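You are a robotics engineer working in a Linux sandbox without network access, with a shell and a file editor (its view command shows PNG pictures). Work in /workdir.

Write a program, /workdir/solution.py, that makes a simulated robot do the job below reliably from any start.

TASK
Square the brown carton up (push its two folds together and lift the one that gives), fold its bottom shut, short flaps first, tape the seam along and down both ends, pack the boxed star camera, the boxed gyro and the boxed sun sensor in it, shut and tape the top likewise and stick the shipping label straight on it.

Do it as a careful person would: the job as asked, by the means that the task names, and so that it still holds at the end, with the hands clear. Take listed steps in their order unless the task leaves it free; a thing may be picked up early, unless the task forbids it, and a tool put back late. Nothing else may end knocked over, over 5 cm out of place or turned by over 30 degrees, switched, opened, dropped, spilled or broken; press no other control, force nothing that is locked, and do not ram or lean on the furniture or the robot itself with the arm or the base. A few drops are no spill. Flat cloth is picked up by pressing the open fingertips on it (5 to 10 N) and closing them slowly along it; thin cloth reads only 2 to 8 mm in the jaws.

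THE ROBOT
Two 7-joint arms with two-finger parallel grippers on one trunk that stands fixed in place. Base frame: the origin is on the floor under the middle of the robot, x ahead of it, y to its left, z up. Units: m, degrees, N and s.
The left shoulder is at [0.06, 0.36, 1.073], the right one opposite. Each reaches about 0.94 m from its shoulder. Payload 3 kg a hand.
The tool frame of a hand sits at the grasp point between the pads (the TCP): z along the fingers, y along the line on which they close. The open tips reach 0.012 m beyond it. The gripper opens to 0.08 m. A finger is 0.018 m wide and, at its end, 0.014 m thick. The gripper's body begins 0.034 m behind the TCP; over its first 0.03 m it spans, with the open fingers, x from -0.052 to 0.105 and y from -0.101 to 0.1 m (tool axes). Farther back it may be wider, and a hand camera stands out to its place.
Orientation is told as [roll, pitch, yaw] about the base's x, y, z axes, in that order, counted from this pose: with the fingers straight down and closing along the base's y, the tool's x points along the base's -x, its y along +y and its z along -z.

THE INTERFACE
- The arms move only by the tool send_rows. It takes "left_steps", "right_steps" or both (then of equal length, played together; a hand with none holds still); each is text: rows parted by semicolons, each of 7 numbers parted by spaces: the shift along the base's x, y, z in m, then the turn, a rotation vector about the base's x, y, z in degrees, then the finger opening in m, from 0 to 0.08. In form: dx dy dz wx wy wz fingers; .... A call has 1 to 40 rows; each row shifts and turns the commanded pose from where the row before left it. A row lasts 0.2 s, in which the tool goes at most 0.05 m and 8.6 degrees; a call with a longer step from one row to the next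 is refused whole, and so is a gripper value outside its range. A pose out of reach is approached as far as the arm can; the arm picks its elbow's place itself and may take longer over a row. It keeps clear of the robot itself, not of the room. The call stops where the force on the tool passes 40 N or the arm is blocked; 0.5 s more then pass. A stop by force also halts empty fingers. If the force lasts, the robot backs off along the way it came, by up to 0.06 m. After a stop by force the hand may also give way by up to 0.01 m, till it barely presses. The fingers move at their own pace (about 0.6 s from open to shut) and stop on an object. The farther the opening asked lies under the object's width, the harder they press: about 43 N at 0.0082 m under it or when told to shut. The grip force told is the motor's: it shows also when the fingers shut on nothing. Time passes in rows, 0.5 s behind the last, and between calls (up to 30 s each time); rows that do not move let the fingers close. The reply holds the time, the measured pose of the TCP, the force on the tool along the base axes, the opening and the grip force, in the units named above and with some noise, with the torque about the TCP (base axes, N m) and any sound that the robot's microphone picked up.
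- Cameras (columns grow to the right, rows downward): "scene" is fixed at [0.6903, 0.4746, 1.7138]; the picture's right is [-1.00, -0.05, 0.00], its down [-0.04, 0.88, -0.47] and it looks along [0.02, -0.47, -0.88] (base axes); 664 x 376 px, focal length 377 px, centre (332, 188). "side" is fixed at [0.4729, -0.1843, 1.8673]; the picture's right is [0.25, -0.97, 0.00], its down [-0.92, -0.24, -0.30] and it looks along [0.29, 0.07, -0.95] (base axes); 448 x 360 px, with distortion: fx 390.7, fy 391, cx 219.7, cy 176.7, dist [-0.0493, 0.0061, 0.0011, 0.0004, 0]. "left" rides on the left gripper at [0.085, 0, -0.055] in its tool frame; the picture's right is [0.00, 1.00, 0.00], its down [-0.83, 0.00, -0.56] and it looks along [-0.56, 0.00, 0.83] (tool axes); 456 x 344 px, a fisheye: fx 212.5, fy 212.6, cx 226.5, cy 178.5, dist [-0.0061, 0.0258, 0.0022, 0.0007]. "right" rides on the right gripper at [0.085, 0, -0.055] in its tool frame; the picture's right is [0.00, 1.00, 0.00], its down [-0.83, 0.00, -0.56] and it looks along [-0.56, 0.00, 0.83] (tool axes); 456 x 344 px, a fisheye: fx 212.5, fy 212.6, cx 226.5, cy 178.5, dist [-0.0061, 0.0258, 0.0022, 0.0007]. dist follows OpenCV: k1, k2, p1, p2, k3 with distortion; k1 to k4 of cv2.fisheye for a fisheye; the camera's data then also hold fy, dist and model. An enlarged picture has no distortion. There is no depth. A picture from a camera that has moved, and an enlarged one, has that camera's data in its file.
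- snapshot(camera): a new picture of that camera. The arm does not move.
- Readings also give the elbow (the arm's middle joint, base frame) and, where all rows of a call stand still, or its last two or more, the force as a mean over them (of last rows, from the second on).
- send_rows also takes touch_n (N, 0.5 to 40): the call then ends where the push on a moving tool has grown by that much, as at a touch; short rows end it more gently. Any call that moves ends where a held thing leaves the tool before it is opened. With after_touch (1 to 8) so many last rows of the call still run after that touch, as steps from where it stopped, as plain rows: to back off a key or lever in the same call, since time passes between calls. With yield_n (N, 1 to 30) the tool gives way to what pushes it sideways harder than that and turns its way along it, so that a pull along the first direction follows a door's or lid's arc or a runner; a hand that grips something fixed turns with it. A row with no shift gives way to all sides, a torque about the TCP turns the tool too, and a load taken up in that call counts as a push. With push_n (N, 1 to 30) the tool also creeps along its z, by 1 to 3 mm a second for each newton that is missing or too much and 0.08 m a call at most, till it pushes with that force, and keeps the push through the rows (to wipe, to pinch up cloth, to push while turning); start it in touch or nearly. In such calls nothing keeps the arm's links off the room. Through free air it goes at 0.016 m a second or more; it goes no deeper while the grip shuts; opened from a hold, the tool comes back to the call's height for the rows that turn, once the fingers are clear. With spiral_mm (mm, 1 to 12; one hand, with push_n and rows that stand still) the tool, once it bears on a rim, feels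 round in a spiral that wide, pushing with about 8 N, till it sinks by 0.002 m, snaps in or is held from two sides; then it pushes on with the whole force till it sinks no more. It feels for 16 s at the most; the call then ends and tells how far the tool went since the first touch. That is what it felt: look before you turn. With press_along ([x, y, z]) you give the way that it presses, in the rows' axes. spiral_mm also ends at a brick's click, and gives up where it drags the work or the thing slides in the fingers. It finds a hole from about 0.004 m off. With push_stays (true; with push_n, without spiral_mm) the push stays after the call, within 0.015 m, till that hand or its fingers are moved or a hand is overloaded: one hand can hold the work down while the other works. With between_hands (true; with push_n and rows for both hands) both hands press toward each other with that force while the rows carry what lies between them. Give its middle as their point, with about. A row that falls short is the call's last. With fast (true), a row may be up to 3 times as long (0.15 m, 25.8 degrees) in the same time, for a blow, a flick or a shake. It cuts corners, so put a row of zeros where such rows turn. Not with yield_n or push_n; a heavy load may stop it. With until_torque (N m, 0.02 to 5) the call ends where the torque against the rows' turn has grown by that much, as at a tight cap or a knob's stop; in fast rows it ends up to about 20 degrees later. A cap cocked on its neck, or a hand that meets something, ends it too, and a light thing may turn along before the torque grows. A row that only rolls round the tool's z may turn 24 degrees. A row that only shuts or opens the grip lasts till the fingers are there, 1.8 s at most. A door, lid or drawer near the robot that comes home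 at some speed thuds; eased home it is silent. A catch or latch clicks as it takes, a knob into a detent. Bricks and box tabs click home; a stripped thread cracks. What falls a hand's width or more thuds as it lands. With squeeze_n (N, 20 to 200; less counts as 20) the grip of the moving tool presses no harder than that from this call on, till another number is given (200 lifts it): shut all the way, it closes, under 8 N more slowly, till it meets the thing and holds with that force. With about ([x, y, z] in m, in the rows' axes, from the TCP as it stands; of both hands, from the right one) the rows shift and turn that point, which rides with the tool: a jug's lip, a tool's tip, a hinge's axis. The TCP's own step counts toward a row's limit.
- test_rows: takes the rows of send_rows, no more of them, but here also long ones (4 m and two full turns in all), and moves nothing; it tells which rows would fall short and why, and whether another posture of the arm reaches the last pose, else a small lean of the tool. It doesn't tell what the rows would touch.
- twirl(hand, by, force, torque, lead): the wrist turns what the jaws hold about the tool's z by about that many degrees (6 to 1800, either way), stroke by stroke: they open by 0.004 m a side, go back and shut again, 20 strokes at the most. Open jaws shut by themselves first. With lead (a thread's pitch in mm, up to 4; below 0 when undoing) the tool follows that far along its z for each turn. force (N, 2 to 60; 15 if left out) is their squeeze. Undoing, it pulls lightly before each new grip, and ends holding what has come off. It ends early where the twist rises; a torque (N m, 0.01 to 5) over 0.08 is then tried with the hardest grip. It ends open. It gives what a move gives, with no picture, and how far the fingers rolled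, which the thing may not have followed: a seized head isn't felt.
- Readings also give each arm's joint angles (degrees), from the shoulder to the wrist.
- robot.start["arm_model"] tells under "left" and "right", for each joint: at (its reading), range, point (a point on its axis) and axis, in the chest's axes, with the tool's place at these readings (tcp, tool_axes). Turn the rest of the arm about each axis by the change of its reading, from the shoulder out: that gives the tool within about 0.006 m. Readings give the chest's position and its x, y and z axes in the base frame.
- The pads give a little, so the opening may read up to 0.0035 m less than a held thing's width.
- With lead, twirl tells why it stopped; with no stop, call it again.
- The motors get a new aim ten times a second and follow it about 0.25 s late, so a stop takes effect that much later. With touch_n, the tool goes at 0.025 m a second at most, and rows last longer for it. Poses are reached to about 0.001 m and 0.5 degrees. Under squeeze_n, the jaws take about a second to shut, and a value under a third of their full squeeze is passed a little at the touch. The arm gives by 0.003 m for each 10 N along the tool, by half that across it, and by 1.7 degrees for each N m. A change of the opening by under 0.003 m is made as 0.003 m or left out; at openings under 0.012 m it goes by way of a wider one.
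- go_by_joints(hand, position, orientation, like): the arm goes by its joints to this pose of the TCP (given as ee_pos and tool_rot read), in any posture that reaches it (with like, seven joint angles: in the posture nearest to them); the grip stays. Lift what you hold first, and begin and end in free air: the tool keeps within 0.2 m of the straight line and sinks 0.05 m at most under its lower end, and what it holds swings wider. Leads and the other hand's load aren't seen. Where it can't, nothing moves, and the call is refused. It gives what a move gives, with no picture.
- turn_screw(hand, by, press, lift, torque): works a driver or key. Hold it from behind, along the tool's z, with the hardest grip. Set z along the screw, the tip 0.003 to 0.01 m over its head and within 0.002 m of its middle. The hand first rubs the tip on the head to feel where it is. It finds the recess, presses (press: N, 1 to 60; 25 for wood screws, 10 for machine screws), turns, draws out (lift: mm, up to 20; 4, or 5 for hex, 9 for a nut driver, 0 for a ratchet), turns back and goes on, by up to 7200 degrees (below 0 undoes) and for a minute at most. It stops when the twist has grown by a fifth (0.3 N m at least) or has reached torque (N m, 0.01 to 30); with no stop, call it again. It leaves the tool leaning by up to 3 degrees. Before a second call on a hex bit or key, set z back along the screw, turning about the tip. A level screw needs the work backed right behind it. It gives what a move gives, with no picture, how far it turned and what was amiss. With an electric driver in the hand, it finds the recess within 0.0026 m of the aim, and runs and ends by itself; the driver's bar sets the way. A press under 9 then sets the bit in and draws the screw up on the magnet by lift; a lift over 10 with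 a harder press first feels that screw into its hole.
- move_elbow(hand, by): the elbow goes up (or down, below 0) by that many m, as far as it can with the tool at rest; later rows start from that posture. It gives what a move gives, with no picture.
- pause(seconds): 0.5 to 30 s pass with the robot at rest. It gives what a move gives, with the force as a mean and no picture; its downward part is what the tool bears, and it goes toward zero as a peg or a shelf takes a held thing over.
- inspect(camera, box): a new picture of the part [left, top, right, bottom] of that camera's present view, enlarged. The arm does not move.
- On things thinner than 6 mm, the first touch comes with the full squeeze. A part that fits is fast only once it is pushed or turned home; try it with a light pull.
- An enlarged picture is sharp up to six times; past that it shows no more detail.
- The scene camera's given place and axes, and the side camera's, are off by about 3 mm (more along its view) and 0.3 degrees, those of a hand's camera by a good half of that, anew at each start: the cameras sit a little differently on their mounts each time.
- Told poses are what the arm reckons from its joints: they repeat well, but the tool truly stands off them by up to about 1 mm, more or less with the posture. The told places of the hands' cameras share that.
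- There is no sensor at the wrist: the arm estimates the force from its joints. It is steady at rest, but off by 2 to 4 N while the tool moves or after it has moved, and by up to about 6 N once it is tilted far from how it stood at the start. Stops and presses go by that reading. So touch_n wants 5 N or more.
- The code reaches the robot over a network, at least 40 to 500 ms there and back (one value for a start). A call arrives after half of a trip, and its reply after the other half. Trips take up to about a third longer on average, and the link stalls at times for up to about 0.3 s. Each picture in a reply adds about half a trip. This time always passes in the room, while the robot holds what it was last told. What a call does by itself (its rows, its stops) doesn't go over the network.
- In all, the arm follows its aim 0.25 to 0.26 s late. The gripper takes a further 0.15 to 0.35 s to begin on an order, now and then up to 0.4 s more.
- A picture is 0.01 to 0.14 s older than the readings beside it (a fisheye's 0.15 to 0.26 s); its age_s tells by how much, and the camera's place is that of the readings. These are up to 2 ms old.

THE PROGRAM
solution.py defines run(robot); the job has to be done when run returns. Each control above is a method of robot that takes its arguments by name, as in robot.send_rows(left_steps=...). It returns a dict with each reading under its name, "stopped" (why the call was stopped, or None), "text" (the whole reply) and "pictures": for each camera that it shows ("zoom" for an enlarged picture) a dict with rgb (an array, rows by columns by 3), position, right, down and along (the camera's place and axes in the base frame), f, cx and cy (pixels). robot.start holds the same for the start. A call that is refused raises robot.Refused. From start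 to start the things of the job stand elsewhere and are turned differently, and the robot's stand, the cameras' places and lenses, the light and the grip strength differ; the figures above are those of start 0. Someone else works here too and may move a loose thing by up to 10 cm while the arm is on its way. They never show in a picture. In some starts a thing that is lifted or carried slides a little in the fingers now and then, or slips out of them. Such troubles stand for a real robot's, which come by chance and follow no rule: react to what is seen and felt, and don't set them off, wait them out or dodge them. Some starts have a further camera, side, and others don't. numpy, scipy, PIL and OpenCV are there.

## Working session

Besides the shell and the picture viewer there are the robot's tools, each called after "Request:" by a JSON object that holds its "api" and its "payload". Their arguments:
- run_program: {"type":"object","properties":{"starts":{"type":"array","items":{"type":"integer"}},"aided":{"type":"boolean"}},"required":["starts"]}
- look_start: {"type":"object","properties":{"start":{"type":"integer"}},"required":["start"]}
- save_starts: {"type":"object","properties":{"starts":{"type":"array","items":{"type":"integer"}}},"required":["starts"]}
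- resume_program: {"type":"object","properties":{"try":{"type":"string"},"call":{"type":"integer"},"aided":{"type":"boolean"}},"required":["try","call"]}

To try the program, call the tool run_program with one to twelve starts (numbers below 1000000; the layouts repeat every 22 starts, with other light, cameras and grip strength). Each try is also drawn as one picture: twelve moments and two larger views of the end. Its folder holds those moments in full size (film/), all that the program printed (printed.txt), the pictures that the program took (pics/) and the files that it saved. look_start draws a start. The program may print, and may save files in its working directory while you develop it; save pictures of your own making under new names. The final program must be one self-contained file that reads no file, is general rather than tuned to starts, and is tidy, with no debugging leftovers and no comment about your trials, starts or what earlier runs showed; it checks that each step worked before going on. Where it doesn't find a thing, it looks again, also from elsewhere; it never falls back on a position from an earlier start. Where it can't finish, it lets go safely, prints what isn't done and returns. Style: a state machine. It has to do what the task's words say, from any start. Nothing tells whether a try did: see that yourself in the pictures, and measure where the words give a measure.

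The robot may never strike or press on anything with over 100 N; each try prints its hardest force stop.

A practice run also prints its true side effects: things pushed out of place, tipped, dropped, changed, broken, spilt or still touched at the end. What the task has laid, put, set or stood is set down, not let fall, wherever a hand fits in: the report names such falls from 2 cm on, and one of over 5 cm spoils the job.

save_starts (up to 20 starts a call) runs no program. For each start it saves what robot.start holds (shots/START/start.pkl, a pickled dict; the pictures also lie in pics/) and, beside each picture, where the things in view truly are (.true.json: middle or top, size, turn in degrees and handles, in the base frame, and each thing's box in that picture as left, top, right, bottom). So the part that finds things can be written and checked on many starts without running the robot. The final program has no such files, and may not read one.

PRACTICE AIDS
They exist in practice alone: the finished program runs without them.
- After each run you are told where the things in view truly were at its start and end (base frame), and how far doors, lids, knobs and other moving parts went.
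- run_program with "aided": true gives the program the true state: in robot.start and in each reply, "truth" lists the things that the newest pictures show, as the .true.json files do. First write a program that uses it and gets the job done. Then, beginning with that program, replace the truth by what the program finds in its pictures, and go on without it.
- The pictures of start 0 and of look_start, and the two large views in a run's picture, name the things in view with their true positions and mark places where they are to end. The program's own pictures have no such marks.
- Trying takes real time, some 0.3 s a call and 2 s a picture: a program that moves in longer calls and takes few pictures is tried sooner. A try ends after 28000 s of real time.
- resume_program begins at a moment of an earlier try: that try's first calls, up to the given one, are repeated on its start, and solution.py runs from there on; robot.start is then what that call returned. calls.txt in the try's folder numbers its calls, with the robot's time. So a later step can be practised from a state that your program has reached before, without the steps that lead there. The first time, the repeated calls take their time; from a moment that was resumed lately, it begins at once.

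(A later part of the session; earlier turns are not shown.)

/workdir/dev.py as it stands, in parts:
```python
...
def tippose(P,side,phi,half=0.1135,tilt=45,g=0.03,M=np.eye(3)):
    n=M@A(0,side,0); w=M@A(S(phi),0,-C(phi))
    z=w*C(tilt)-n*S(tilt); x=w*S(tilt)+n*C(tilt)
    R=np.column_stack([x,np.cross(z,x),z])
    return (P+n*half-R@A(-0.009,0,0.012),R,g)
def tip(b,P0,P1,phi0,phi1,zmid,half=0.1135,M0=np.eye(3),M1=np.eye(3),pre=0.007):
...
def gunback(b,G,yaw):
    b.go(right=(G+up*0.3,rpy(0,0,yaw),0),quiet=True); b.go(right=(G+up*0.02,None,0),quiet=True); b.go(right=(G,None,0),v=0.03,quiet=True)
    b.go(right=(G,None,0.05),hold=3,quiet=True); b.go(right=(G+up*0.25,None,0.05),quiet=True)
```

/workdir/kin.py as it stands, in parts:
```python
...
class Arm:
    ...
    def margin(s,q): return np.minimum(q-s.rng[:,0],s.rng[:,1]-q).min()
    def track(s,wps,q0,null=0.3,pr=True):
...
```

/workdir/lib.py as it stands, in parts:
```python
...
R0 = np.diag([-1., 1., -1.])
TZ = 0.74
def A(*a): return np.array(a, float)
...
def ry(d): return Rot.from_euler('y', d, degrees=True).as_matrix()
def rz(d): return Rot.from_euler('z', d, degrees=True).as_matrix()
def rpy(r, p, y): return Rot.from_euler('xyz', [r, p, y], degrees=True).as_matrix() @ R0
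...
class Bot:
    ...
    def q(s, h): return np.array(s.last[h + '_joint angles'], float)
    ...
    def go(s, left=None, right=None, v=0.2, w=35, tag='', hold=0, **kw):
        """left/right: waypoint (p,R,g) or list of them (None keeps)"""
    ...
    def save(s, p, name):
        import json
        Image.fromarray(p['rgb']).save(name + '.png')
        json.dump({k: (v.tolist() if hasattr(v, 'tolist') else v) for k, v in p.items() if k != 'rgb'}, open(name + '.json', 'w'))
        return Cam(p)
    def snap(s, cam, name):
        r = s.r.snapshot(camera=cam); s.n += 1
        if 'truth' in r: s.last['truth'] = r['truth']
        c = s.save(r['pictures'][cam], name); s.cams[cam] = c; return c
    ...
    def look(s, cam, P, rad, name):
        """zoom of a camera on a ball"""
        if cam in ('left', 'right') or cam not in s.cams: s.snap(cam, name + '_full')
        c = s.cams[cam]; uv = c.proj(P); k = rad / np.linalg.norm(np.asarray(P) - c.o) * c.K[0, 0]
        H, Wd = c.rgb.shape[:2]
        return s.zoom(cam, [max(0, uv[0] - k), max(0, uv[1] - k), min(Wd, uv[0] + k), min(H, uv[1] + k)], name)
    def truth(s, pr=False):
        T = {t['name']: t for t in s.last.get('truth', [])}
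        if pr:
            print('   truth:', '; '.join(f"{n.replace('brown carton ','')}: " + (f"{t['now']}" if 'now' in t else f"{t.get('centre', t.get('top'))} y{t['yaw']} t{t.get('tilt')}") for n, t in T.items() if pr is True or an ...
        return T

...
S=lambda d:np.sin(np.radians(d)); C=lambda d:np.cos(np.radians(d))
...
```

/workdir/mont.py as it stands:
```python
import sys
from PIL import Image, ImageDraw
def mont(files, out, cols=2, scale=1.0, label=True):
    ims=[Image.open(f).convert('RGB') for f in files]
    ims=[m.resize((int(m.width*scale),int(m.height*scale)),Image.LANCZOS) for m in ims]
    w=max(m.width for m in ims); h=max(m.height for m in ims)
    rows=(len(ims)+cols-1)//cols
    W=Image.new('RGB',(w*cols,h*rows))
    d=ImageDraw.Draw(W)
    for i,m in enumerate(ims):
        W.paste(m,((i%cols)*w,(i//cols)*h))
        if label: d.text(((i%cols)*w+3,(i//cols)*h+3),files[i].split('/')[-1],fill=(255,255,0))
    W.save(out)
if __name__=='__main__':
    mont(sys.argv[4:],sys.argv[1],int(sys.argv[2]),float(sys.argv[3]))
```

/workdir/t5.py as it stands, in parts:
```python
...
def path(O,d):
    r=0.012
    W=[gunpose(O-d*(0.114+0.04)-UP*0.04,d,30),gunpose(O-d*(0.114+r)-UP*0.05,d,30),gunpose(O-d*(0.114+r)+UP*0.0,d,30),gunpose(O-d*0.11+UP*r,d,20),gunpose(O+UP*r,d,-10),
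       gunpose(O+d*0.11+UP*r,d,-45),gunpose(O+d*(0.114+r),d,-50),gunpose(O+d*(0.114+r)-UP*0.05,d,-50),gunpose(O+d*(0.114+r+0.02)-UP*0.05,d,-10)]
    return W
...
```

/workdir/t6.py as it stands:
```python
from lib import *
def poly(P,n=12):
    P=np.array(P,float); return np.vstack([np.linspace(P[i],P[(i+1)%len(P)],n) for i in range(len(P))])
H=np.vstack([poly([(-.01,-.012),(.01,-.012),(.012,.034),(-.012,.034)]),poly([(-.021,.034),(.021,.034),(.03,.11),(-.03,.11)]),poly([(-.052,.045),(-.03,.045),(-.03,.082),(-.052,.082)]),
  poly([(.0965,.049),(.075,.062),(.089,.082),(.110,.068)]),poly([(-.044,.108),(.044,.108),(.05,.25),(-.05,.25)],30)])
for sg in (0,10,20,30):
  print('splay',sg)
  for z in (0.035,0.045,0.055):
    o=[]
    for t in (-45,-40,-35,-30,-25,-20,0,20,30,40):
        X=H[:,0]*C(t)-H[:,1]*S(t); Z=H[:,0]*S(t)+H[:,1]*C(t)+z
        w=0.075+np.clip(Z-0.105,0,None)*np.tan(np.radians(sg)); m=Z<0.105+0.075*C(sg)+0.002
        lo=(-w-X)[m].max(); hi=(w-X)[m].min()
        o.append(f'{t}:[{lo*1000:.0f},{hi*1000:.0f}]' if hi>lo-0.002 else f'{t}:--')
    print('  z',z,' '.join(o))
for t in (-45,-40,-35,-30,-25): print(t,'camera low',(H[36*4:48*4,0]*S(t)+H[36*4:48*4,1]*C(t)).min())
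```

View /workdir/start0/pics/000_scene.png

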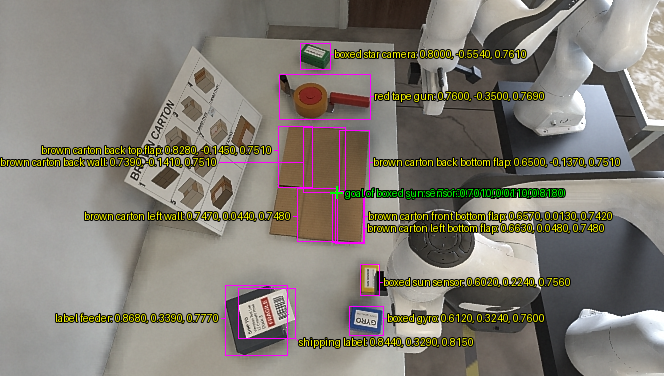

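View /workdir/runs/028_start0/film.png

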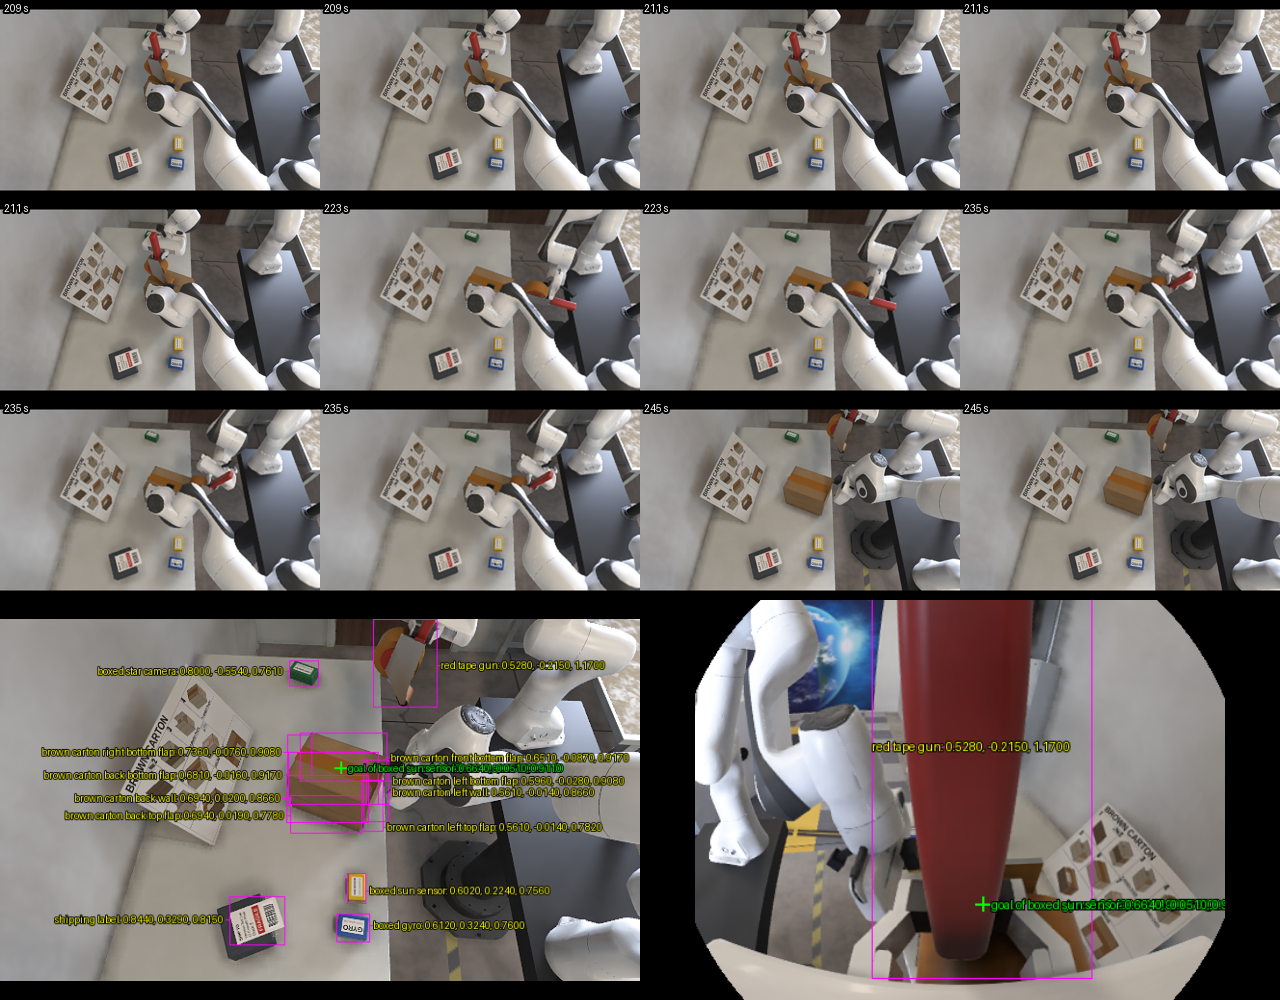

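```bash
cd /workdir; cat > lay.py <<'E'
import json,glob,numpy as np
from PIL import Image,ImageDraw
from lib import *
def load(s):
    T={}
    for f in glob.glob(f'/workdir/shots/{s}/pics/*.true.json'):
        d=json.load(open(f))
        for t in (d if isinstance(d,list) else d.get('things',d.get('truth'))): T.setdefault(t['name'],t)
    return T
if __name__=='__main__':
    T=load(0)
    for n,t in T.items(): print(n,{k:v for k,v in t.items() if k not in('name','box')})
E
python lay.py
```

```text
brown carton {'centre': [0.746, 0.009, 0.742], 'size': [0.22, 0.101, 0.004], 'yaw': -93.0, 'tilt': 0, 'foot_top_z': [0.74, 0.743]}
boxed star camera {'centre': [0.8, -0.554, 0.761], 'size': [0.095, 0.052, 0.042], 'yaw': -23.0, 'tilt': 0, 'foot_top_z': [0.74, 0.782]}
brown carton inside {'top': [0.701, 0.011, 0.818], 'size': [0.208, 0.138], 'yaw': -93.0}
boxed gyro {'centre': [0.612, 0.324, 0.76], 'size': [0.075, 0.052, 0.04], 'yaw': -6.0, 'tilt': 0, 'foot_top_z': [0.74, 0.78]}
boxed sun sensor {'centre': [0.602, 0.224, 0.756], 'size': [0.07, 0.045, 0.032], 'yaw': -90.0, 'tilt': 0, 'foot_top_z': [0.74, 0.772]}
shipping label {'centre': [0.844, 0.329, 0.815], 'size': [0.076, 0.114, 0.0], 'yaw': -66.0, 'tilt': 0, 'foot_top_z': [0.814, 0.816]}
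brown carton back bottom flap {'centre': [0.65, -0.137, 0.751], 'handles': [[0.619, -0.171, 0.751]], 'moves': 'turns', 'axis': [-0.04, -1.0, 0.0], 'pivot': [0.689, -0.139, 0.751], 'now': 0.0, 'shut_open': [90.0, 0.0]}
brown carton back wall {'centre': [0.739, -0.141, 0.751], 'moves': 'turns', 'axis': [-1.0, 0.04, 0.0], 'pivot': [0.734, -0.251, 0.749], 'now': 178.0, 'shut_open': [90.0, 0.0]}
brown carton front bottom flap {'centre': [0.657, 0.013, 0.742], 'handles': [[0.629, 0.05, 0.742]], 'moves': 'turns', 'axis': [0.04, 1.0, 0.0], 'pivot': [0.695, 0.011, 0.742], 'now': 0.0, 'shut_open': [90.0, 0.0]}
brown carton left bottom flap {'centre': [0.663, 0.048, 0.748], 'handles': [[0.632, 0.025, 0.749]], 'moves': 'turns', 'axis': [-0.04, -1.0, 0.03], 'pivot': [0.701, 0.046, 0.748], 'now': 0.0, 'shut_open': [90.0, 0.0]}
label feeder {'centre': [0.868, 0.339, 0.777], 'size': [0.12, 0.118, 0.075], 'yaw': -66.0, 'tilt': 0, 'foot_top_z': [0.74, 0.815]}
red tape gun {'centre': [0.76, -0.35, 0.769], 'size': [0.307, 0.125, 0.058], 'yaw': -7.0, 'tilt': 0, 'foot_top_z': [0.74, 0.798], 'handles': [[0.665, -0.355, 0.769]]}
brown carton left wall {'centre': [0.747, 0.044, 0.748], 'moves': 'turns', 'axis': [-1.0, 0.04, 0.0], 'pivot': [0.744, -0.031, 0.749], 'now': 2.0, 'shut_open': [90.0, 0.0]}
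brown carton back top flap {'centre': [0.828, -0.145, 0.751], 'handles': [[0.858, -0.146, 0.751]], 'moves': 'turns', 'axis': [0.04, 1.0, 0.0], 'pivot': [0.79, -0.143, 0.751], 'now': 0.0, 'shut_open': [90.0, 0.0]}
```

```bash
cd /workdir; cat > laymap.py <<'E'
from lay import *
k=380; W,H=int(1.3*k),int(0.62*k)
im=Image.new('RGB',(W*4,H*6),'white'); d=ImageDraw.Draw(im)
for s in range(22):
    T=load(s); ox,oy=(s%4)*W,(s//4)*H
    f=lambda p:(ox+W/2-p[1]*k,oy+H-(p[0]-0.48)*k)
    d.rectangle([ox,oy,ox+W-1,oy+H-1],outline='black'); d.text((ox+3,oy+3),str(s),fill='black')
    d.line([f((0.524,0.65)),f((0.524,-0.65))],fill='gray')
    for y in np.arange(-0.6,0.61,0.1): d.line([f((0.5,y)),f((0.52,y))],fill='gray')
    for x in np.arange(0.6,1.01,0.1): d.line([f((x,0.65)),f((x,0.63))],fill='gray')
    d.line([f((0.48,0)),f((0.55,0))],fill='black')
    def rect(c,sx,sy,yaw,col,o=(0,0)):
        M=rz(yaw)[:2,:2]; d.polygon([f(np.array(c[:2])+M@(A(a*sx/2,b*sy/2)+o)) for a,b in((-1,-1),(1,-1),(1,1),(-1,1))],outline=col)
    for n,col in(('boxed star camera','green'),('boxed gyro','blue'),('boxed sun sensor','orange'),('label feeder','black'),('shipping label','magenta'),('red tape gun','red')):
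        if n in T: t=T[n]; rect(t['centre'],*t['size'][:2],t['yaw'],col)
    t=T['brown carton']; rect(t['centre'],0.37,0.251,t['yaw'],'brown',(0.075,0))
im.save('v/a.png')
E
python laymap.py
```

```text
Traceback (most recent call last):
  File "/workdir/laymap.py", line 16, in <module>
    t=T['brown carton']; rect(t['centre'],0.37,0.251,t['yaw'],'brown',(0.075,0))
      ~^^^^^^^^^^^^^^^^
KeyError: 'brown carton'
```

View /workdir/v/a.png

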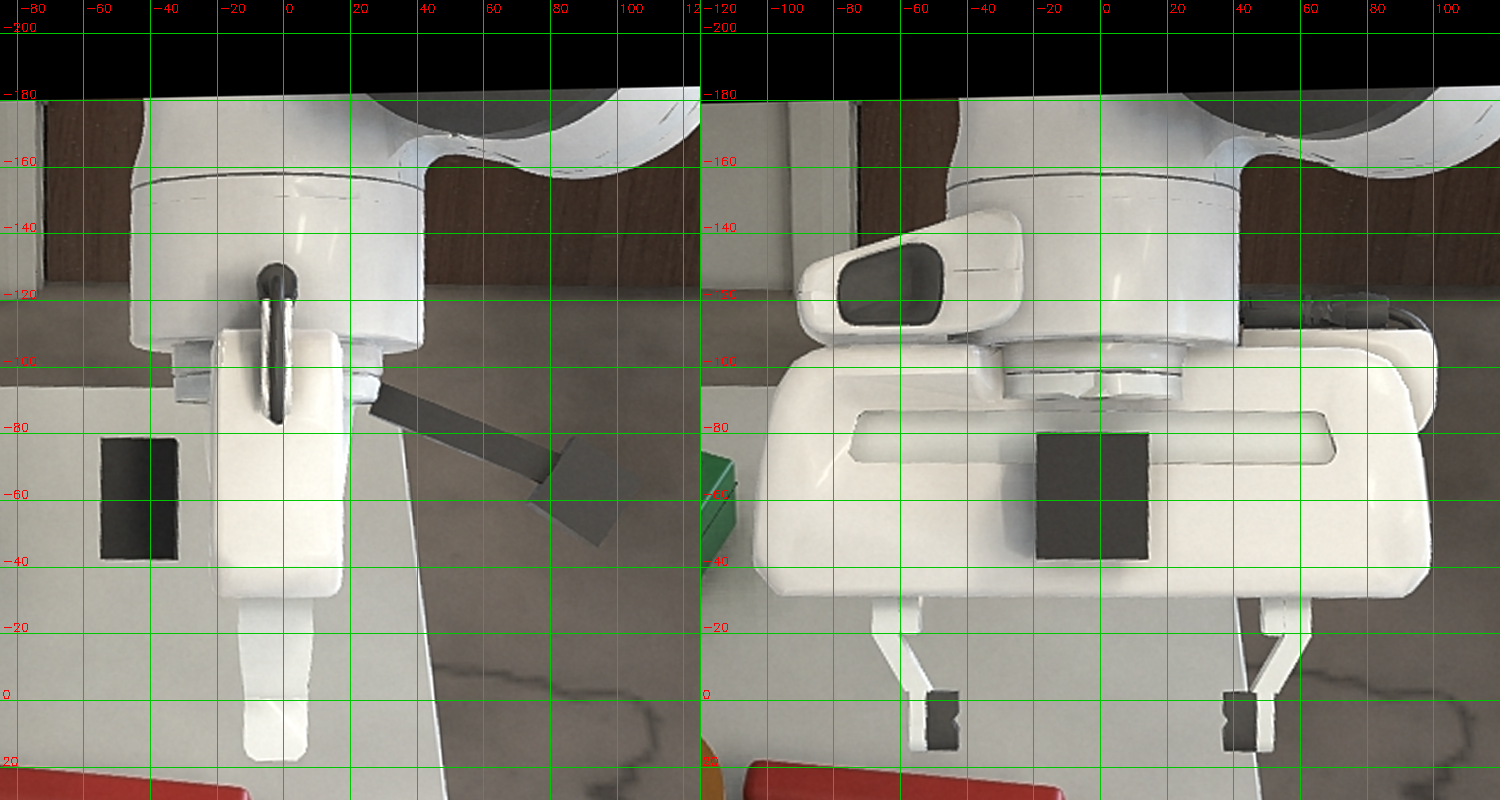

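```bash
cd /workdir; cat summ.py; python - <<'E'
from lay import *
for s in range(22):
    T=load(s); print(s,[n for n in ('brown carton','brown carton inside','brown carton back wall','brown carton left wall','boxed star camera','boxed gyro','boxed sun sensor','label feeder','shipping label','red tape gun') if n not in T], len(glob.glob(f'shots/{s}/pics/*.png')))
E
```

```text
import json,glob,pickle,numpy as np
from PIL import Image
ims=[]
for s in range(22):
    d=pickle.load(open(f'shots/{s}/start.pkl','rb'))
    T={}
    for f in glob.glob(f'shots/{s}/pics/*.true.json'):
        for t in json.load(open(f))['things']: T[t['name']]=t
    print('---',s,list(d['pictures']),d['left_ee_pos'],d['right_ee_pos'],d['chest position'],d['pictures']['scene']['position'],d['pictures']['scene']['f'])
    for n in sorted(T):
        t=T[n]
        if 'size' in t: print('   ',n,t.get('centre',t.get('top')),t['size'],t['yaw'],t.get('handles',''))
    ims.append(d['pictures']['scene']['rgb'])
for k in range(4):
    sub=ims[k*6:k*6+6]
    W=np.zeros((376*3,664*2,3),np.uint8)
    for i,m in enumerate(sub): W[(i//2)*376:(i//2)*376+m.shape[0],(i%2)*664:(i%2)*664+m.shape[1]]=m
    Image.fromarray(W).save(f'v/m{k}.png')
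0 [] 4
1 ['label feeder'] 4
2 ['label feeder'] 4
3 ['label feeder'] 4
4 [] 4
5 [] 4
6 [] 4
7 ['brown carton', 'label feeder'] 4
8 ['brown carton'] 4
9 [] 4
10 ['brown carton', 'label feeder'] 4
11 [] 4
12 [] 4
13 [] 4
14 [] 4
15 ['label feeder', 'red tape gun'] 4
16 ['label feeder'] 4
17 ['label feeder', 'red tape gun'] 4
18 ['label feeder'] 4
19 ['brown carton', 'label feeder'] 4
20 [] 4
21 ['brown carton', 'red tape gun'] 4
```

```bash
cd /workdir; cat >> lay.py <<'E'
def flat(T):
    """front wall centre, yaw(my convention) from the back wall pivot"""
    t=T['brown carton back wall']; ax=A(*t['axis']); yaw=np.degrees(np.arctan2(-ax[1],-ax[0]))
    return A(*t['pivot'][:2],TZ)+rz(yaw)[:,1]*0.26,yaw
E
sed -i "s/t=T\['brown carton'\]; rect(t\['centre'\],0.37,0.251,t\['yaw'\],'brown',(0.075,0))/c,yaw=flat(T); rect(c,0.37,0.251,yaw-90,'brown',(0.075,0))/" laymap.py; python laymap.py
```

```text
(no output)
```

View /workdir/v/a.png

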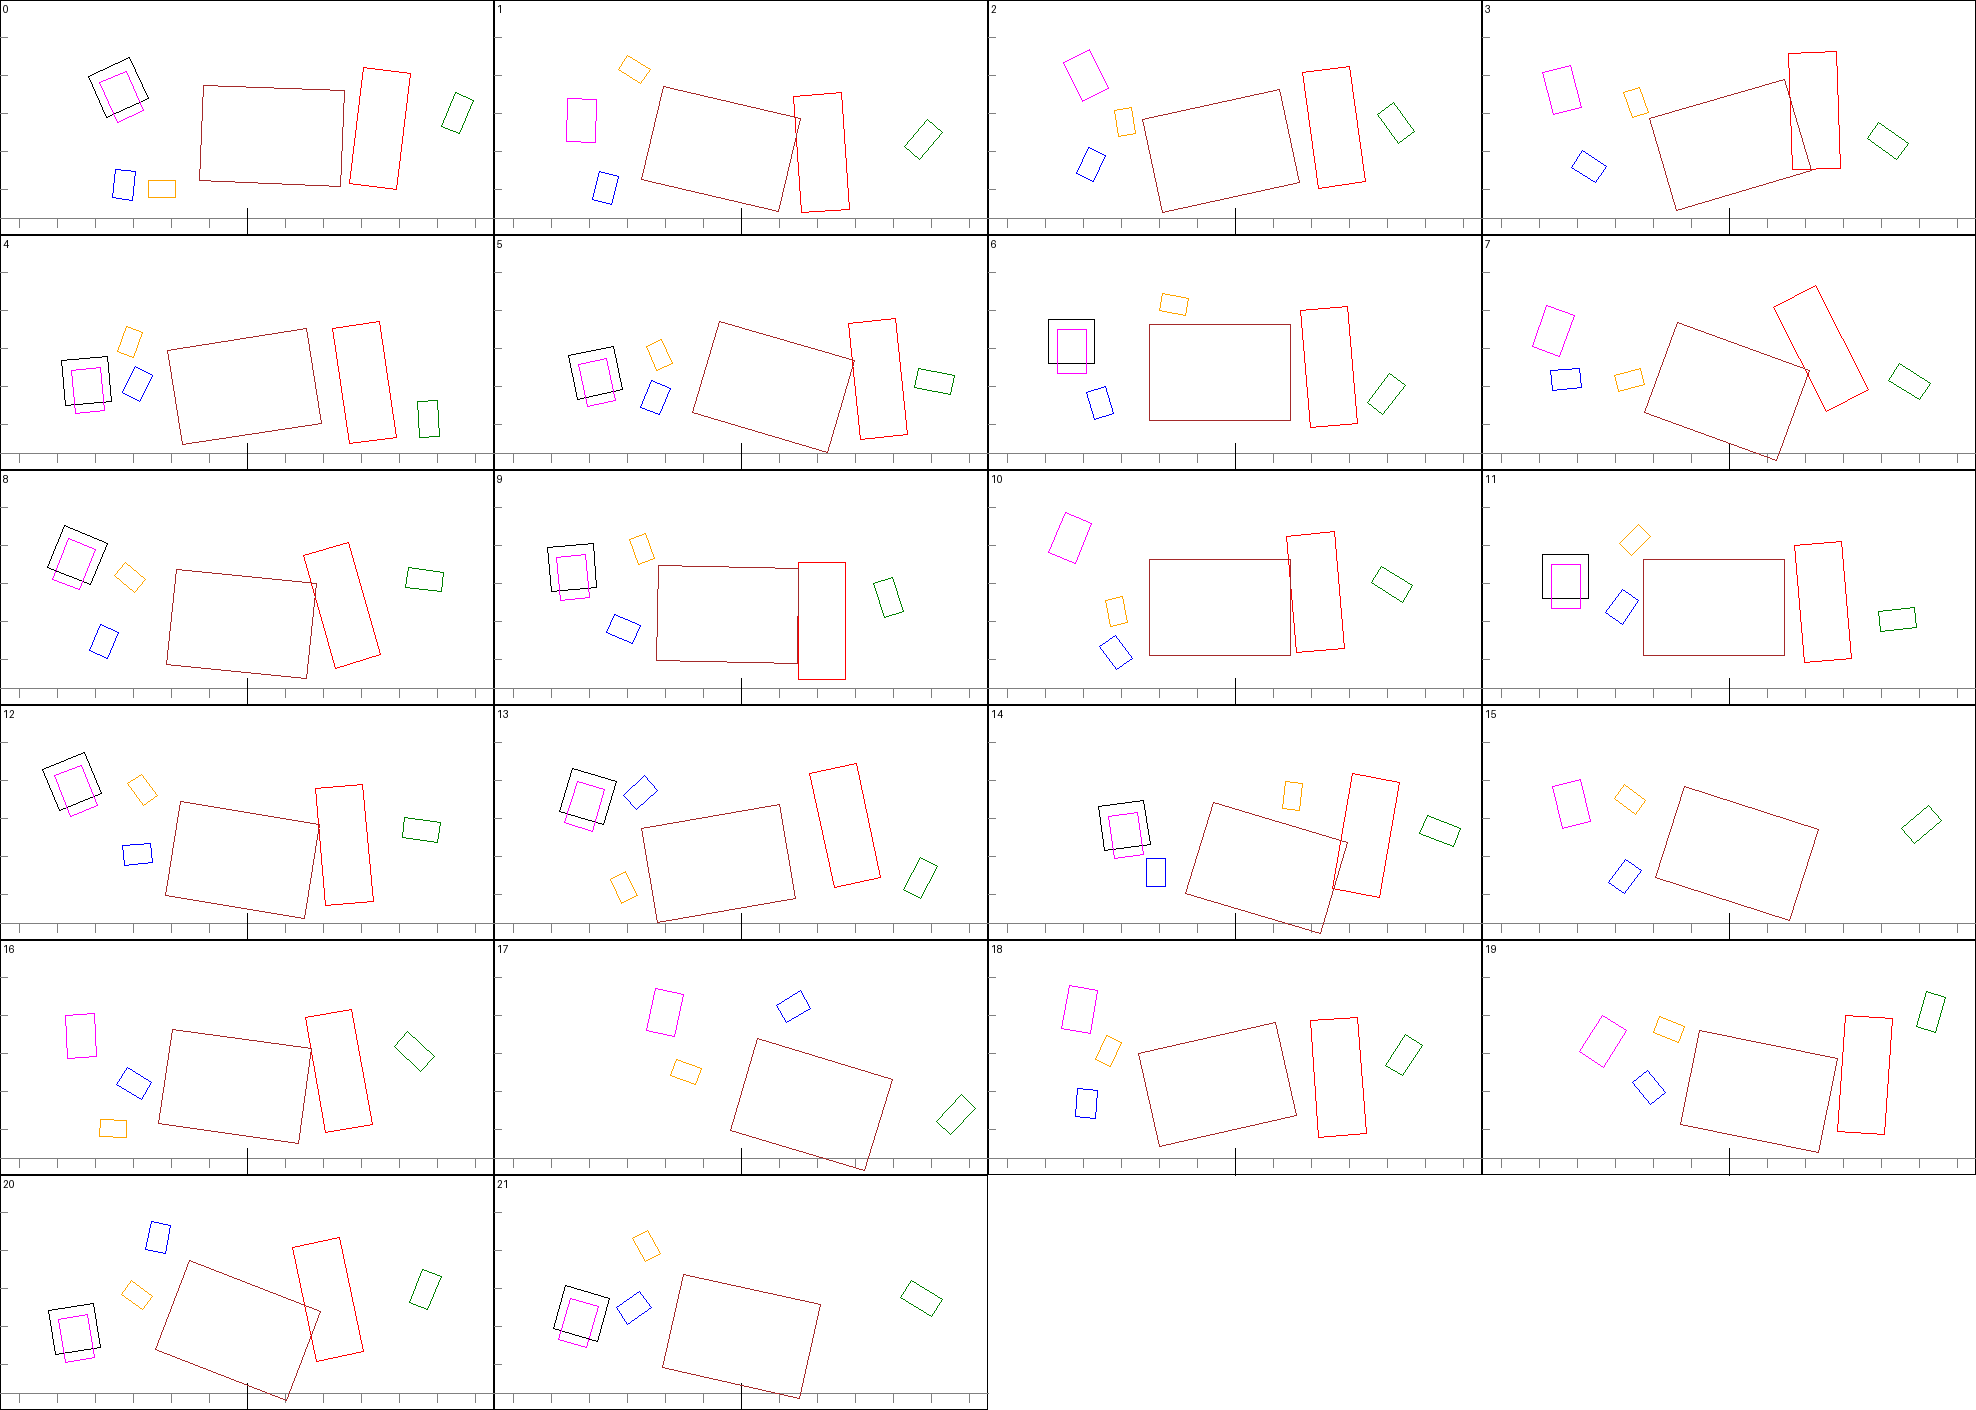

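```bash
cd /workdir; cat > t7.py <<'E'
from dev import *; from kin import *
q0={'left':[2.7,-3.6,1.8,128.1,0.1,55.5,4.4],'right':[18.5,-9.0,5.3,137.2,1.1,51.7,23.1]}
for name,(p0,p1) in dict(a=(35,-55),b=(-35,55),c=(-45,45)).items():
  for h,side in (('left',1),('right',-1)):
    W=[]
    for P,phi,M in ((A(0.666,-0.05,0.866),p0,rz(-20)),(A(0.666,-0.04,0.92),(p0+p1)/2,rz(-10)),(A(0.666,-0.03,0.8535),p1,rz(0)),(A(0.666,-0.03,0.8535),p0,rz(0)),(A(0.666,-0.03,0.825),p1,rz(0)),(A(0.666,-0.03,0.825),p1,rz(-20))):
        W.append(tippose(P,side,phi,0.0785,M=M))
    o=ARM[h].track(W,q0[h],pr=False)
    print(name,h,[f'{e*1000:.0f}/{ARM[h].margin(q):.0f}' for q,e,_ in o])
E
python t7.py; sed -i 's/for sg in (0,10,20,30)/for sg in (30,40,50)/; s/for t in (-45,-40,-35,-30,-25,-20,0,20,30,40)/for t in (-35,-30,-25,-20,-10,0,10,15,20,25,30,35,40)/; s/(0.035,0.045,0.055)/(0.045,0.055,0.085)/' t6.py; python t6.py
```

```text
a left ['0/46', '0/58', '0/37', '0/17', '0/34', '45/11']
a right ['5/0', '0/53', '0/32', '0/23', '0/33', '0/48']
b left ['2/17', '0/59', '0/2', '0/42', '0/2', '0/11']
b right ['0/65', '0/54', '0/18', '0/45', '0/15', '3/0']
c left ['26/16', '0/54', '0/10', '0/39', '0/9', '0/21']
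c right ['0/62', '0/57', '0/12', '0/44', '0/15', '0/6']
splay 30
  z 0.045 -35:[-60,-54] -30:[-55,-54] -25:-- -20:-- -10:-- 0:-- 10:[-12,-9] 15:[-5,2] 20:[2,12] 25:[7,23] 30:[14,34] 35:[33,45] 40:[56,55]
  z 0.055 -35:[-60,-54] -30:[-60,-54] -25:[-54,-53] -20:-- -10:-- 0:[-23,-25] 10:[-14,-3] 15:[-8,7] 20:[-2,18] 25:[5,29] 30:[11,39] 35:[25,50] 40:[46,60]
  z 0.085 -35:[-60,-54] -30:[-60,-54] -25:[-61,-53] -20:[-61,-48] -10:[-51,-29] 0:[-37,-7] 10:[-25,14] 15:[-19,25] 20:[-13,35] 25:[-9,46] 30:[-3,60] 35:[5,60] 40:[18,60]
splay 40
  z 0.045 -35:[-60,-54] -30:[-57,-54] -25:-- -20:-- -10:-- 0:-- 10:[-12,-7] 15:[-5,5] 20:[2,17] 25:[7,29] 30:[11,42] 35:[20,54] 40:[37,60]
  z 0.055 -35:[-60,-54] -30:[-60,-54] -25:[-58,-53] -20:[-50,-52] -10:-- 0:[-23,-22] 10:[-14,1] 15:[-8,13] 20:[-2,25] 25:[5,38] 30:[11,50] 35:[15,60] 40:[28,60]
  z 0.085 -35:[-60,-54] -30:[-60,-54] -25:[-61,-53] -20:[-61,-46] -10:[-60,-22] 0:[-44,3] 10:[-29,26] 15:[-22,38] 20:[-15,51] 25:[-9,61] 30:[-4,60] 35:[2,60] 40:[10,60]
splay 50
  z 0.045 -35:[-60,-54] -30:[-58,-54] -25:-- -20:-- -10:-- 0:-- 10:[-12,-6] 15:[-5,9] 20:[2,24] 25:[7,38] 30:[11,52] 35:[19,60] 40:[33,60]
  z 0.055 -35:[-60,-54] -30:[-60,-54] -25:[-61,-53] -20:[-54,-52] -10:-- 0:[-23,-22] 10:[-14,6] 15:[-8,21] 20:[-2,36] 25:[5,50] 30:[11,60] 35:[15,60] 40:[23,60]
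  z 0.085 -35:[-60,-54] -30:[-60,-54] -25:[-61,-53] -20:[-61,-44] -10:[-63,-15] 0:[-53,13] 10:[-34,42] 15:[-25,62] 20:[-16,61] 25:[-9,61] 30:[-4,60] 35:[2,60] 40:[9,60]
-45 camera low -0.033587572106361
-40 camera low -0.024492826621921114
-35 camera low -0.015211675937715344
-30 camera low -0.0058147552145624976
-25 camera low 0.0036264193068183542
```

```bash
cd /workdir; cat >> dev.py <<'E'
def splaypose(O,M,side,beta,r,t,gap=0.0,g=0.06):
    """fingertips on the inner face of a long flap leaning out by beta; camera outward"""
    e=M[:,0]*side; d=up*C(beta)+e*S(beta); n=-e*C(beta)+up*S(beta)
    z=-up*C(t)-e*S(t); x=e*C(t)-up*S(t); R=np.column_stack([x,np.cross(z,x),z])
    P=O+up*0.004+e*0.075+d*r+n*gap
    return (P+n*0.009*abs(n@x)-R@A(0,0,0.012),R,g)
E
cat > solution.py <<'E'
import sys; sys.path.insert(0,'/workdir')
from dev import *
@quiet_run
def run(robot):
    b = Bot(robot); K=('top flap',)
    b.go(left=(A(0.6,0.3,1.1),rpy(0,0,0),0.03),quiet=True)
    M=rz(-7); G=A(0.76,-0.35,0.769)+M@A(-0.037,-0.0165,0)
    gunback(b,G,-7); b.snap('scene','s0'); b.truth(True)
    tip(b,A(0.666,-0.051,0.866),A(0.68,-0.03,TZ+0.1135),30,-60,TZ+0.185,half=0.0785,M0=rz(-20))
    b.look('scene',A(0.66,0,0.88),0.25,'s1'); b.truth(True)
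    tip(b,A(0.68-0.025,-0.03,TZ+0.1135),A(0.68,-0.03,TZ+0.0825),35,-55,TZ+0.175,half=0.0785)
    b.look('scene',A(0.66,0,0.88),0.25,'s2'); b.truth(True)
E
```

```text
(no output)
```

Request:
{"api": "resume_program", "payload": {"try": "028_start0", "call": 98, "aided": true}}

```text
start 0: the program ran to its end; ended at 293 s after 23 calls; force stops 0; side effects: none; picture: runs/030_start0/film.png
truly, at the start (base frame, m): brown carton middle [0.746, 0.009, 0.742], turned -93.0 degrees; boxed star camera middle [0.8, -0.554, 0.761], turned -23.0 degrees; brown carton inside top [0.701, 0.011, 0.818], turned -93.0 degrees; boxed gyro middle [0.612, 0.324, 0.76], turned -6.0 degrees; boxed sun sensor middle [0.602, 0.224, 0.756], turned -90.0 degrees; shipping label middle [0.844, 0.329, 0.815], turned -66.0 degrees; brown carton back bottom flap middle [0.65, -0.137, 0.751], turned to 0.0 degrees (shut 90.0, open 0.0); brown carton back wall middle [0.739, -0.141, 0.751], turned to 178.0 degrees (shut 90.0, open 0.0); brown carton front bottom flap middle [0.657, 0.013, 0.742], turned to 0.0 degrees (shut 90.0, open 0.0); brown carton left bottom flap middle [0.663, 0.048, 0.748], turned to 0.0 degrees (shut 90.0, open 0.0); label feeder middle [0.868, 0.339, 0.777], turned -66.0 degrees; red tape gun middle [0.76, -0.35, 0.769], turned -7.0 degrees; brown carton left wall middle [0.747, 0.044, 0.748], turned to 2.0 degrees (shut 90.0, open 0.0); brown carton back top flap middle [0.828, -0.145, 0.751], turned to 0.0 degrees (shut 90.0, open 0.0)
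truly, at the end (base frame, m): brown carton middle [0.679, -0.109, 0.792], turned 178.0 degrees; boxed star camera middle [0.8, -0.554, 0.761], turned -23.0 degrees; boxed gyro middle [0.612, 0.324, 0.76], turned -6.0 degrees; boxed sun sensor middle [0.602, 0.224, 0.756], turned -90.0 degrees; shipping label middle [0.844, 0.329, 0.815], turned -66.0 degrees; brown carton front top flap middle [0.679, -0.109, 0.881], turned to 0.3 degrees (shut 90.0, open 0.0); brown carton back top flap middle [0.681, 0.044, 0.881], turned to 0.9 degrees (shut 90.0, open 0.0); brown carton back wall middle [0.681, 0.045, 0.792], turned to 91.6 degrees (shut 90.0, open 0.0); brown carton left top flap middle [0.792, -0.036, 0.877], turned to 0.0 degrees (shut 90.0, open 0.0); brown carton right top flap middle [0.569, -0.028, 0.877], turned to 0.3 degrees (shut 90.0, open 0.0); brown carton back bottom flap middle [0.679, 0.007, 0.742], turned to 90.5 degrees (shut 90.0, open 0.0); brown carton front bottom flap middle [0.681, -0.071, 0.742], turned to 90.5 degrees (shut 90.0, open 0.0); red tape gun middle [0.761, -0.351, 0.769], turned -7.0 degrees; brown carton left wall middle [0.792, -0.036, 0.792], turned to 88.4 degrees (shut 90.0, open 0.0); brown carton right wall middle [0.568, -0.028, 0.792], turned to 88.4 degrees (shut 90.0, open 0.0); brown carton left bottom flap middle [0.754, -0.036, 0.749], turned to 94.9 degrees (shut 90.0, open 0.0)
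truly, parts that move: brown carton back bottom flap turns from 90 (shut) to 0 (open) degrees: 0 at the start, 0 to 90.6 on the way, 90.5 at the end; brown carton back wall turns from 90 (shut) to 0 (open) degrees: 178 at the start, 91.6 to 178 on the way, 91.6 at the end; brown carton front bottom flap turns from 90 (shut) to 0 (open) degrees: 0 at the start, 0 to 90.6 on the way, 90.5 at the end; brown carton left bottom flap turns from 90 (shut) to 0 (open) degrees: 0 at the start, 0 to 98.1 on the way, 94.9 at the end; brown carton left wall turns from 90 (shut) to 0 (open) degrees: 2 at the start, 2 to 88.4 on the way, 88.4 at the end; brown carton back top flap turns from 90 (shut) to 0 (open) degrees: 0 at the start, 0 to 1 on the way, 0.9 at the end; brown carton left top flap turns from 90 (shut) to 0 (open) degrees: -0 at the start, -0 to -0 on the way, 0 at the end; brown carton front top flap turns from 90 (shut) to 0 (open) degrees: 1.2 at the start, 0.3 to 1.3 on the way, 0.3 at the end
```

```bash
cd /workdir; R=$(ls -d runs/* | tail -1); cut -c1-330 $R/log.txt; python mont.py v/a.png 2 0.8 $R/s1.png $R/s2.png
```

```text
cmd restored
   truth: brown carton: [0.639, -0.123, 0.866] y-20.0 t90; boxed star camera: [0.8, -0.554, 0.761] y-23.0 t0; inside: [0.664, -0.051, 0.911] y-20.0 tNone; boxed gyro: [0.612, 0.324, 0.76] y-6.0 t0; boxed sun sensor: [0.602, 0.224, 0.756] y-90.0 t0; shipping label: [0.844, 0.329, 0.815] y-66.0 t0; red tape gun: [0.761, -0.351, 0.
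9 t263 at left wall=88.4 c [0.639, -0.123, 0.866] -20.0 90 | L [0.7037, 0.0511, 0.8669] [0.6, 1.1, 4.1] | R [0.629, -0.1538, 0.8692] [-1.6, 0.1, 0.0] 
10 t265 press left wall=88.4 c [0.64, -0.122, 0.866] -20.0 90 | L [0.6996, 0.0368, 0.8671] [5.3, 10.6, 2.9] | R [0.6354, -0.1386, 0.8688] [-4.5, -10.7, -0.7] 
11 t271 turned left wall=88.4 c [0.683, -0.108, 0.865] -45.0 90 | L [0.6849, 0.062, 0.8613] [-1.2, 12.1, 3.1] | R [0.6852, -0.1247, 0.8636] [-0.1, -10.2, -0.5] 
12 t272 set left wall=88.4 c [0.683, -0.108, 0.858] 28.0 90 | L [0.6856, 0.0619, 0.8552] [-0.1, 11.7, 6.4] | R [0.6856, -0.1247, 0.8564] [-0.9, -10.9, -0.4] 
13 t274 open left wall=88.4 c [0.679, -0.108, 0.853] 88.0 88 | L [0.683, 0.0835, 0.8541] [-0.3, -0.4, 1.9] | R [0.6827, -0.1447, 0.856] [0.3, 3.6, -1.3] 
14 t276 away left wall=88.4 c [0.679, -0.108, 0.853] 88.0 88 | L [0.6818, 0.1432, 0.9751] [-1.0, 0.0, 0.6] | R [0.6815, -0.2055, 0.9766] [2.2, 1.4, -1.7] 
   truth: brown carton: [0.679, -0.108, 0.853] y88.0 t88; boxed star camera: [0.8, -0.554, 0.761] y-23.0 t0; inside: [0.726, -0.033, 0.856] y88.0 tNone; boxed gyro: [0.612, 0.324, 0.76] y-6.0 t0; boxed sun sensor: [0.602, 0.224, 0.756] y-90.0 t0; shipping label: [0.844, 0.329, 0.815] y-66.0 t0; back wall: 91.6; left wall: 88.4; 
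17 t280 at left wall=88.4 c [0.679, -0.108, 0.853] 88.0 88 | L [0.6558, 0.0786, 0.8545] [-0.2, 0.1, 4.9] | R [0.6556, -0.1397, 0.8571] [-0.4, 0.9, -3.4] 
18 t281 press left wall=88.4 c [0.683, -0.109, 0.854] 88.0 89 | L [0.6561, 0.0619, 0.8556] [-2.0, 13.5, 3.5] | R [0.6568, -0.125, 0.8578] [0.1, -9.9, -1.9] 
19 t288 turned left wall=88.4 c [0.683, -0.109, 0.807] 179.0 91 | L [0.6852, 0.0623, 0.8326] [-3.0, 14.6, 4.5] | R [0.6863, -0.1245, 0.8331] [2.0, -12.2, -3.9] 
20 t289 set left wall=88.4 c [0.683, -0.109, 0.798] 179.0 91 | L [0.6846, 0.0619, 0.8243] [-2.6, 13.9, 4.9] | R [0.6857, -0.1252, 0.8238] [2.3, -10.8, -1.3] 
21 t290 open left wall=88.4 c [0.679, -0.109, 0.792] 178.0 90 | L [0.6838, 0.0828, 0.8238] [-0.7, -2.1, 1.2] | R [0.6832, -0.1456, 0.8255] [0.2, 3.2, -0.5] 
22 t292 away left wall=88.4 c [0.679, -0.109, 0.792] 178.0 90 | L [0.6818, 0.1432, 0.9444] [-1.3, 0.0, 2.3] | R [0.6816, -0.2054, 0.9461] [0.9, 1.8, -0.9] 
   truth: brown carton: [0.679, -0.109, 0.792] y178.0 t90; boxed star camera: [0.8, -0.554, 0.761] y-23.0 t0; boxed gyro: [0.612, 0.324, 0.76] y-6.0 t0; boxed sun sensor: [0.602, 0.224, 0.756] y-90.0 t0; shipping label: [0.844, 0.329, 0.815] y-66.0 t0; front top flap: 0.3; back top flap: 0.9; back wall: 91.6; left top flap: 0.0;
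```

View /workdir/v/a.png

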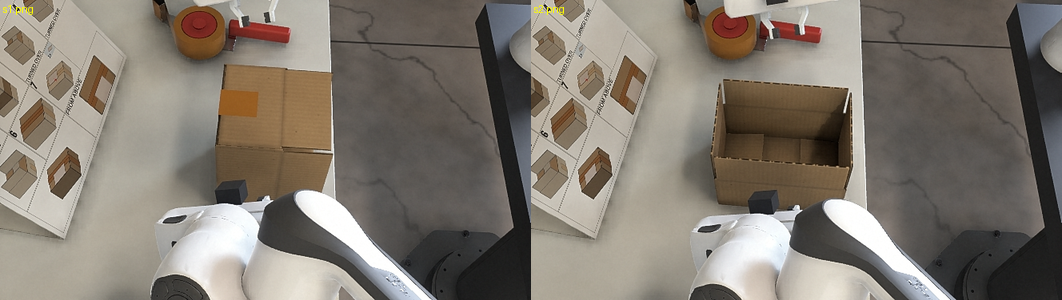

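```bash
cd /workdir; cat >> dev.py <<'E'
def lean(yaw,t):
    """hand turned by yaw from the standard pose, pitched by t with the camera side up"""
    return rz(yaw)@ry(t)@R0
def swing(b,h,p,y0,y1,t0,t1,g=None,**k):
    p0=b.cmd[h][0]; n=max(1,int(abs(y1-y0)//40)+1)
    b.go(**{h:[(p0+(p-p0)*s,lean(y0+(y1-y0)*s,t0+(t1-t0)*s),g) for s in np.linspace(0,1,n+1)[1:]]},quiet=True,**k)
E
cat > t8.py <<'E'
from dev import *; from kin import *
print(lean(0,30))
q0={'left':[2.7,-3.6,1.8,128.1,0.1,55.5,4.4],'right':[18.5,-9.0,5.3,137.2,1.1,51.7,23.1]}
for h,P in (('left',A(0.68,-0.03,0.79)),('left',A(0.68,-0.03,1.0)),('left',A(0.61,0.3,0.78)),('right',A(0.68,-0.03,0.82)),('right',A(0.8,-0.55,0.78))):
  for sg in (1,-1):
    o=ARM[h].track([(P,lean(sg*y,30)) for y in range(0,271,30)],q0[h],pr=False)
    print(h,P,sg,[f'{e*1000:.0f}/{ARM[h].margin(q):.0f}/{q[6]:.0f}' for q,e,_ in o])
E
python t8.py
```

```text
[[-0.866  0.    -0.5  ]
 [ 0.     1.     0.   ]
 [ 0.5    0.    -0.866]]
left [ 0.68 -0.03  0.79] 1 ['24/23/30', '0/29/51', '0/42/65', '0/42/77', '0/25/94', '4/0/119', '17/0/52', '14/0/86', '29/0/111', '64/0/119']
left [ 0.68 -0.03  0.79] -1 ['24/23/30', '38/24/2', '28/23/-26', '0/25/-49', '0/40/-66', '0/48/-83', '0/49/-102', '0/40/-132', '0/31/-176', '4/0/-209']
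left [ 0.68 -0.03  1.  ] 1 ['32/24/34', '0/36/60', '0/43/76', '0/28/91', '0/11/108', '39/0/119', '98/0/119', '72/0/75', '89/0/101', '102/0/119']
left [ 0.68 -0.03  1.  ] -1 ['32/24/34', '46/24/2', '35/24/-30', '1/21/-58', '0/56/-78', '0/67/-98', '0/63/-126', '0/47/-162', '0/28/-181', '0/0/-209']
left [0.61 0.3  0.78] 1 ['0/56/5', '0/59/21', '0/62/35', '0/54/46', '0/48/53', '0/42/51', '0/32/73', '0/18/94', '7/0/97', '65/0/119']
left [0.61 0.3  0.78] -1 ['0/56/5', '0/57/-12', '0/61/-28', '0/57/-41', '0/50/-51', '0/46/-54', '0/38/-62', '0/36/-119', '0/11/-198', '4/0/-209']
right [ 0.68 -0.03  0.82] 1 ['0/25/25', '10/25/-2', '0/28/-27', '0/42/-47', '0/51/-63', '0/57/-80', '0/48/-99', '0/40/-133', '0/31/-178', '4/0/-209']
right [ 0.68 -0.03  0.82] -1 ['0/25/25', '0/41/44', '0/50/59', '0/47/72', '0/30/89', '0/0/119', '7/0/48', '44/0/79', '68/0/105', '84/0/119']
right [ 0.8  -0.55  0.78] 1 ['60/26/-14', '40/24/-41', '0/18/-64', '0/37/-81', '0/43/-100', '0/44/-125', '0/35/-161', '0/6/-203', '35/0/-209', '79/0/-209']
right [ 0.8  -0.55  0.78] -1 ['60/26/-14', '60/26/15', '38/24/42', '0/21/64', '0/38/75', '0/32/87', '0/7/112', '26/0/119', '28/0/69', '22/0/97']
```

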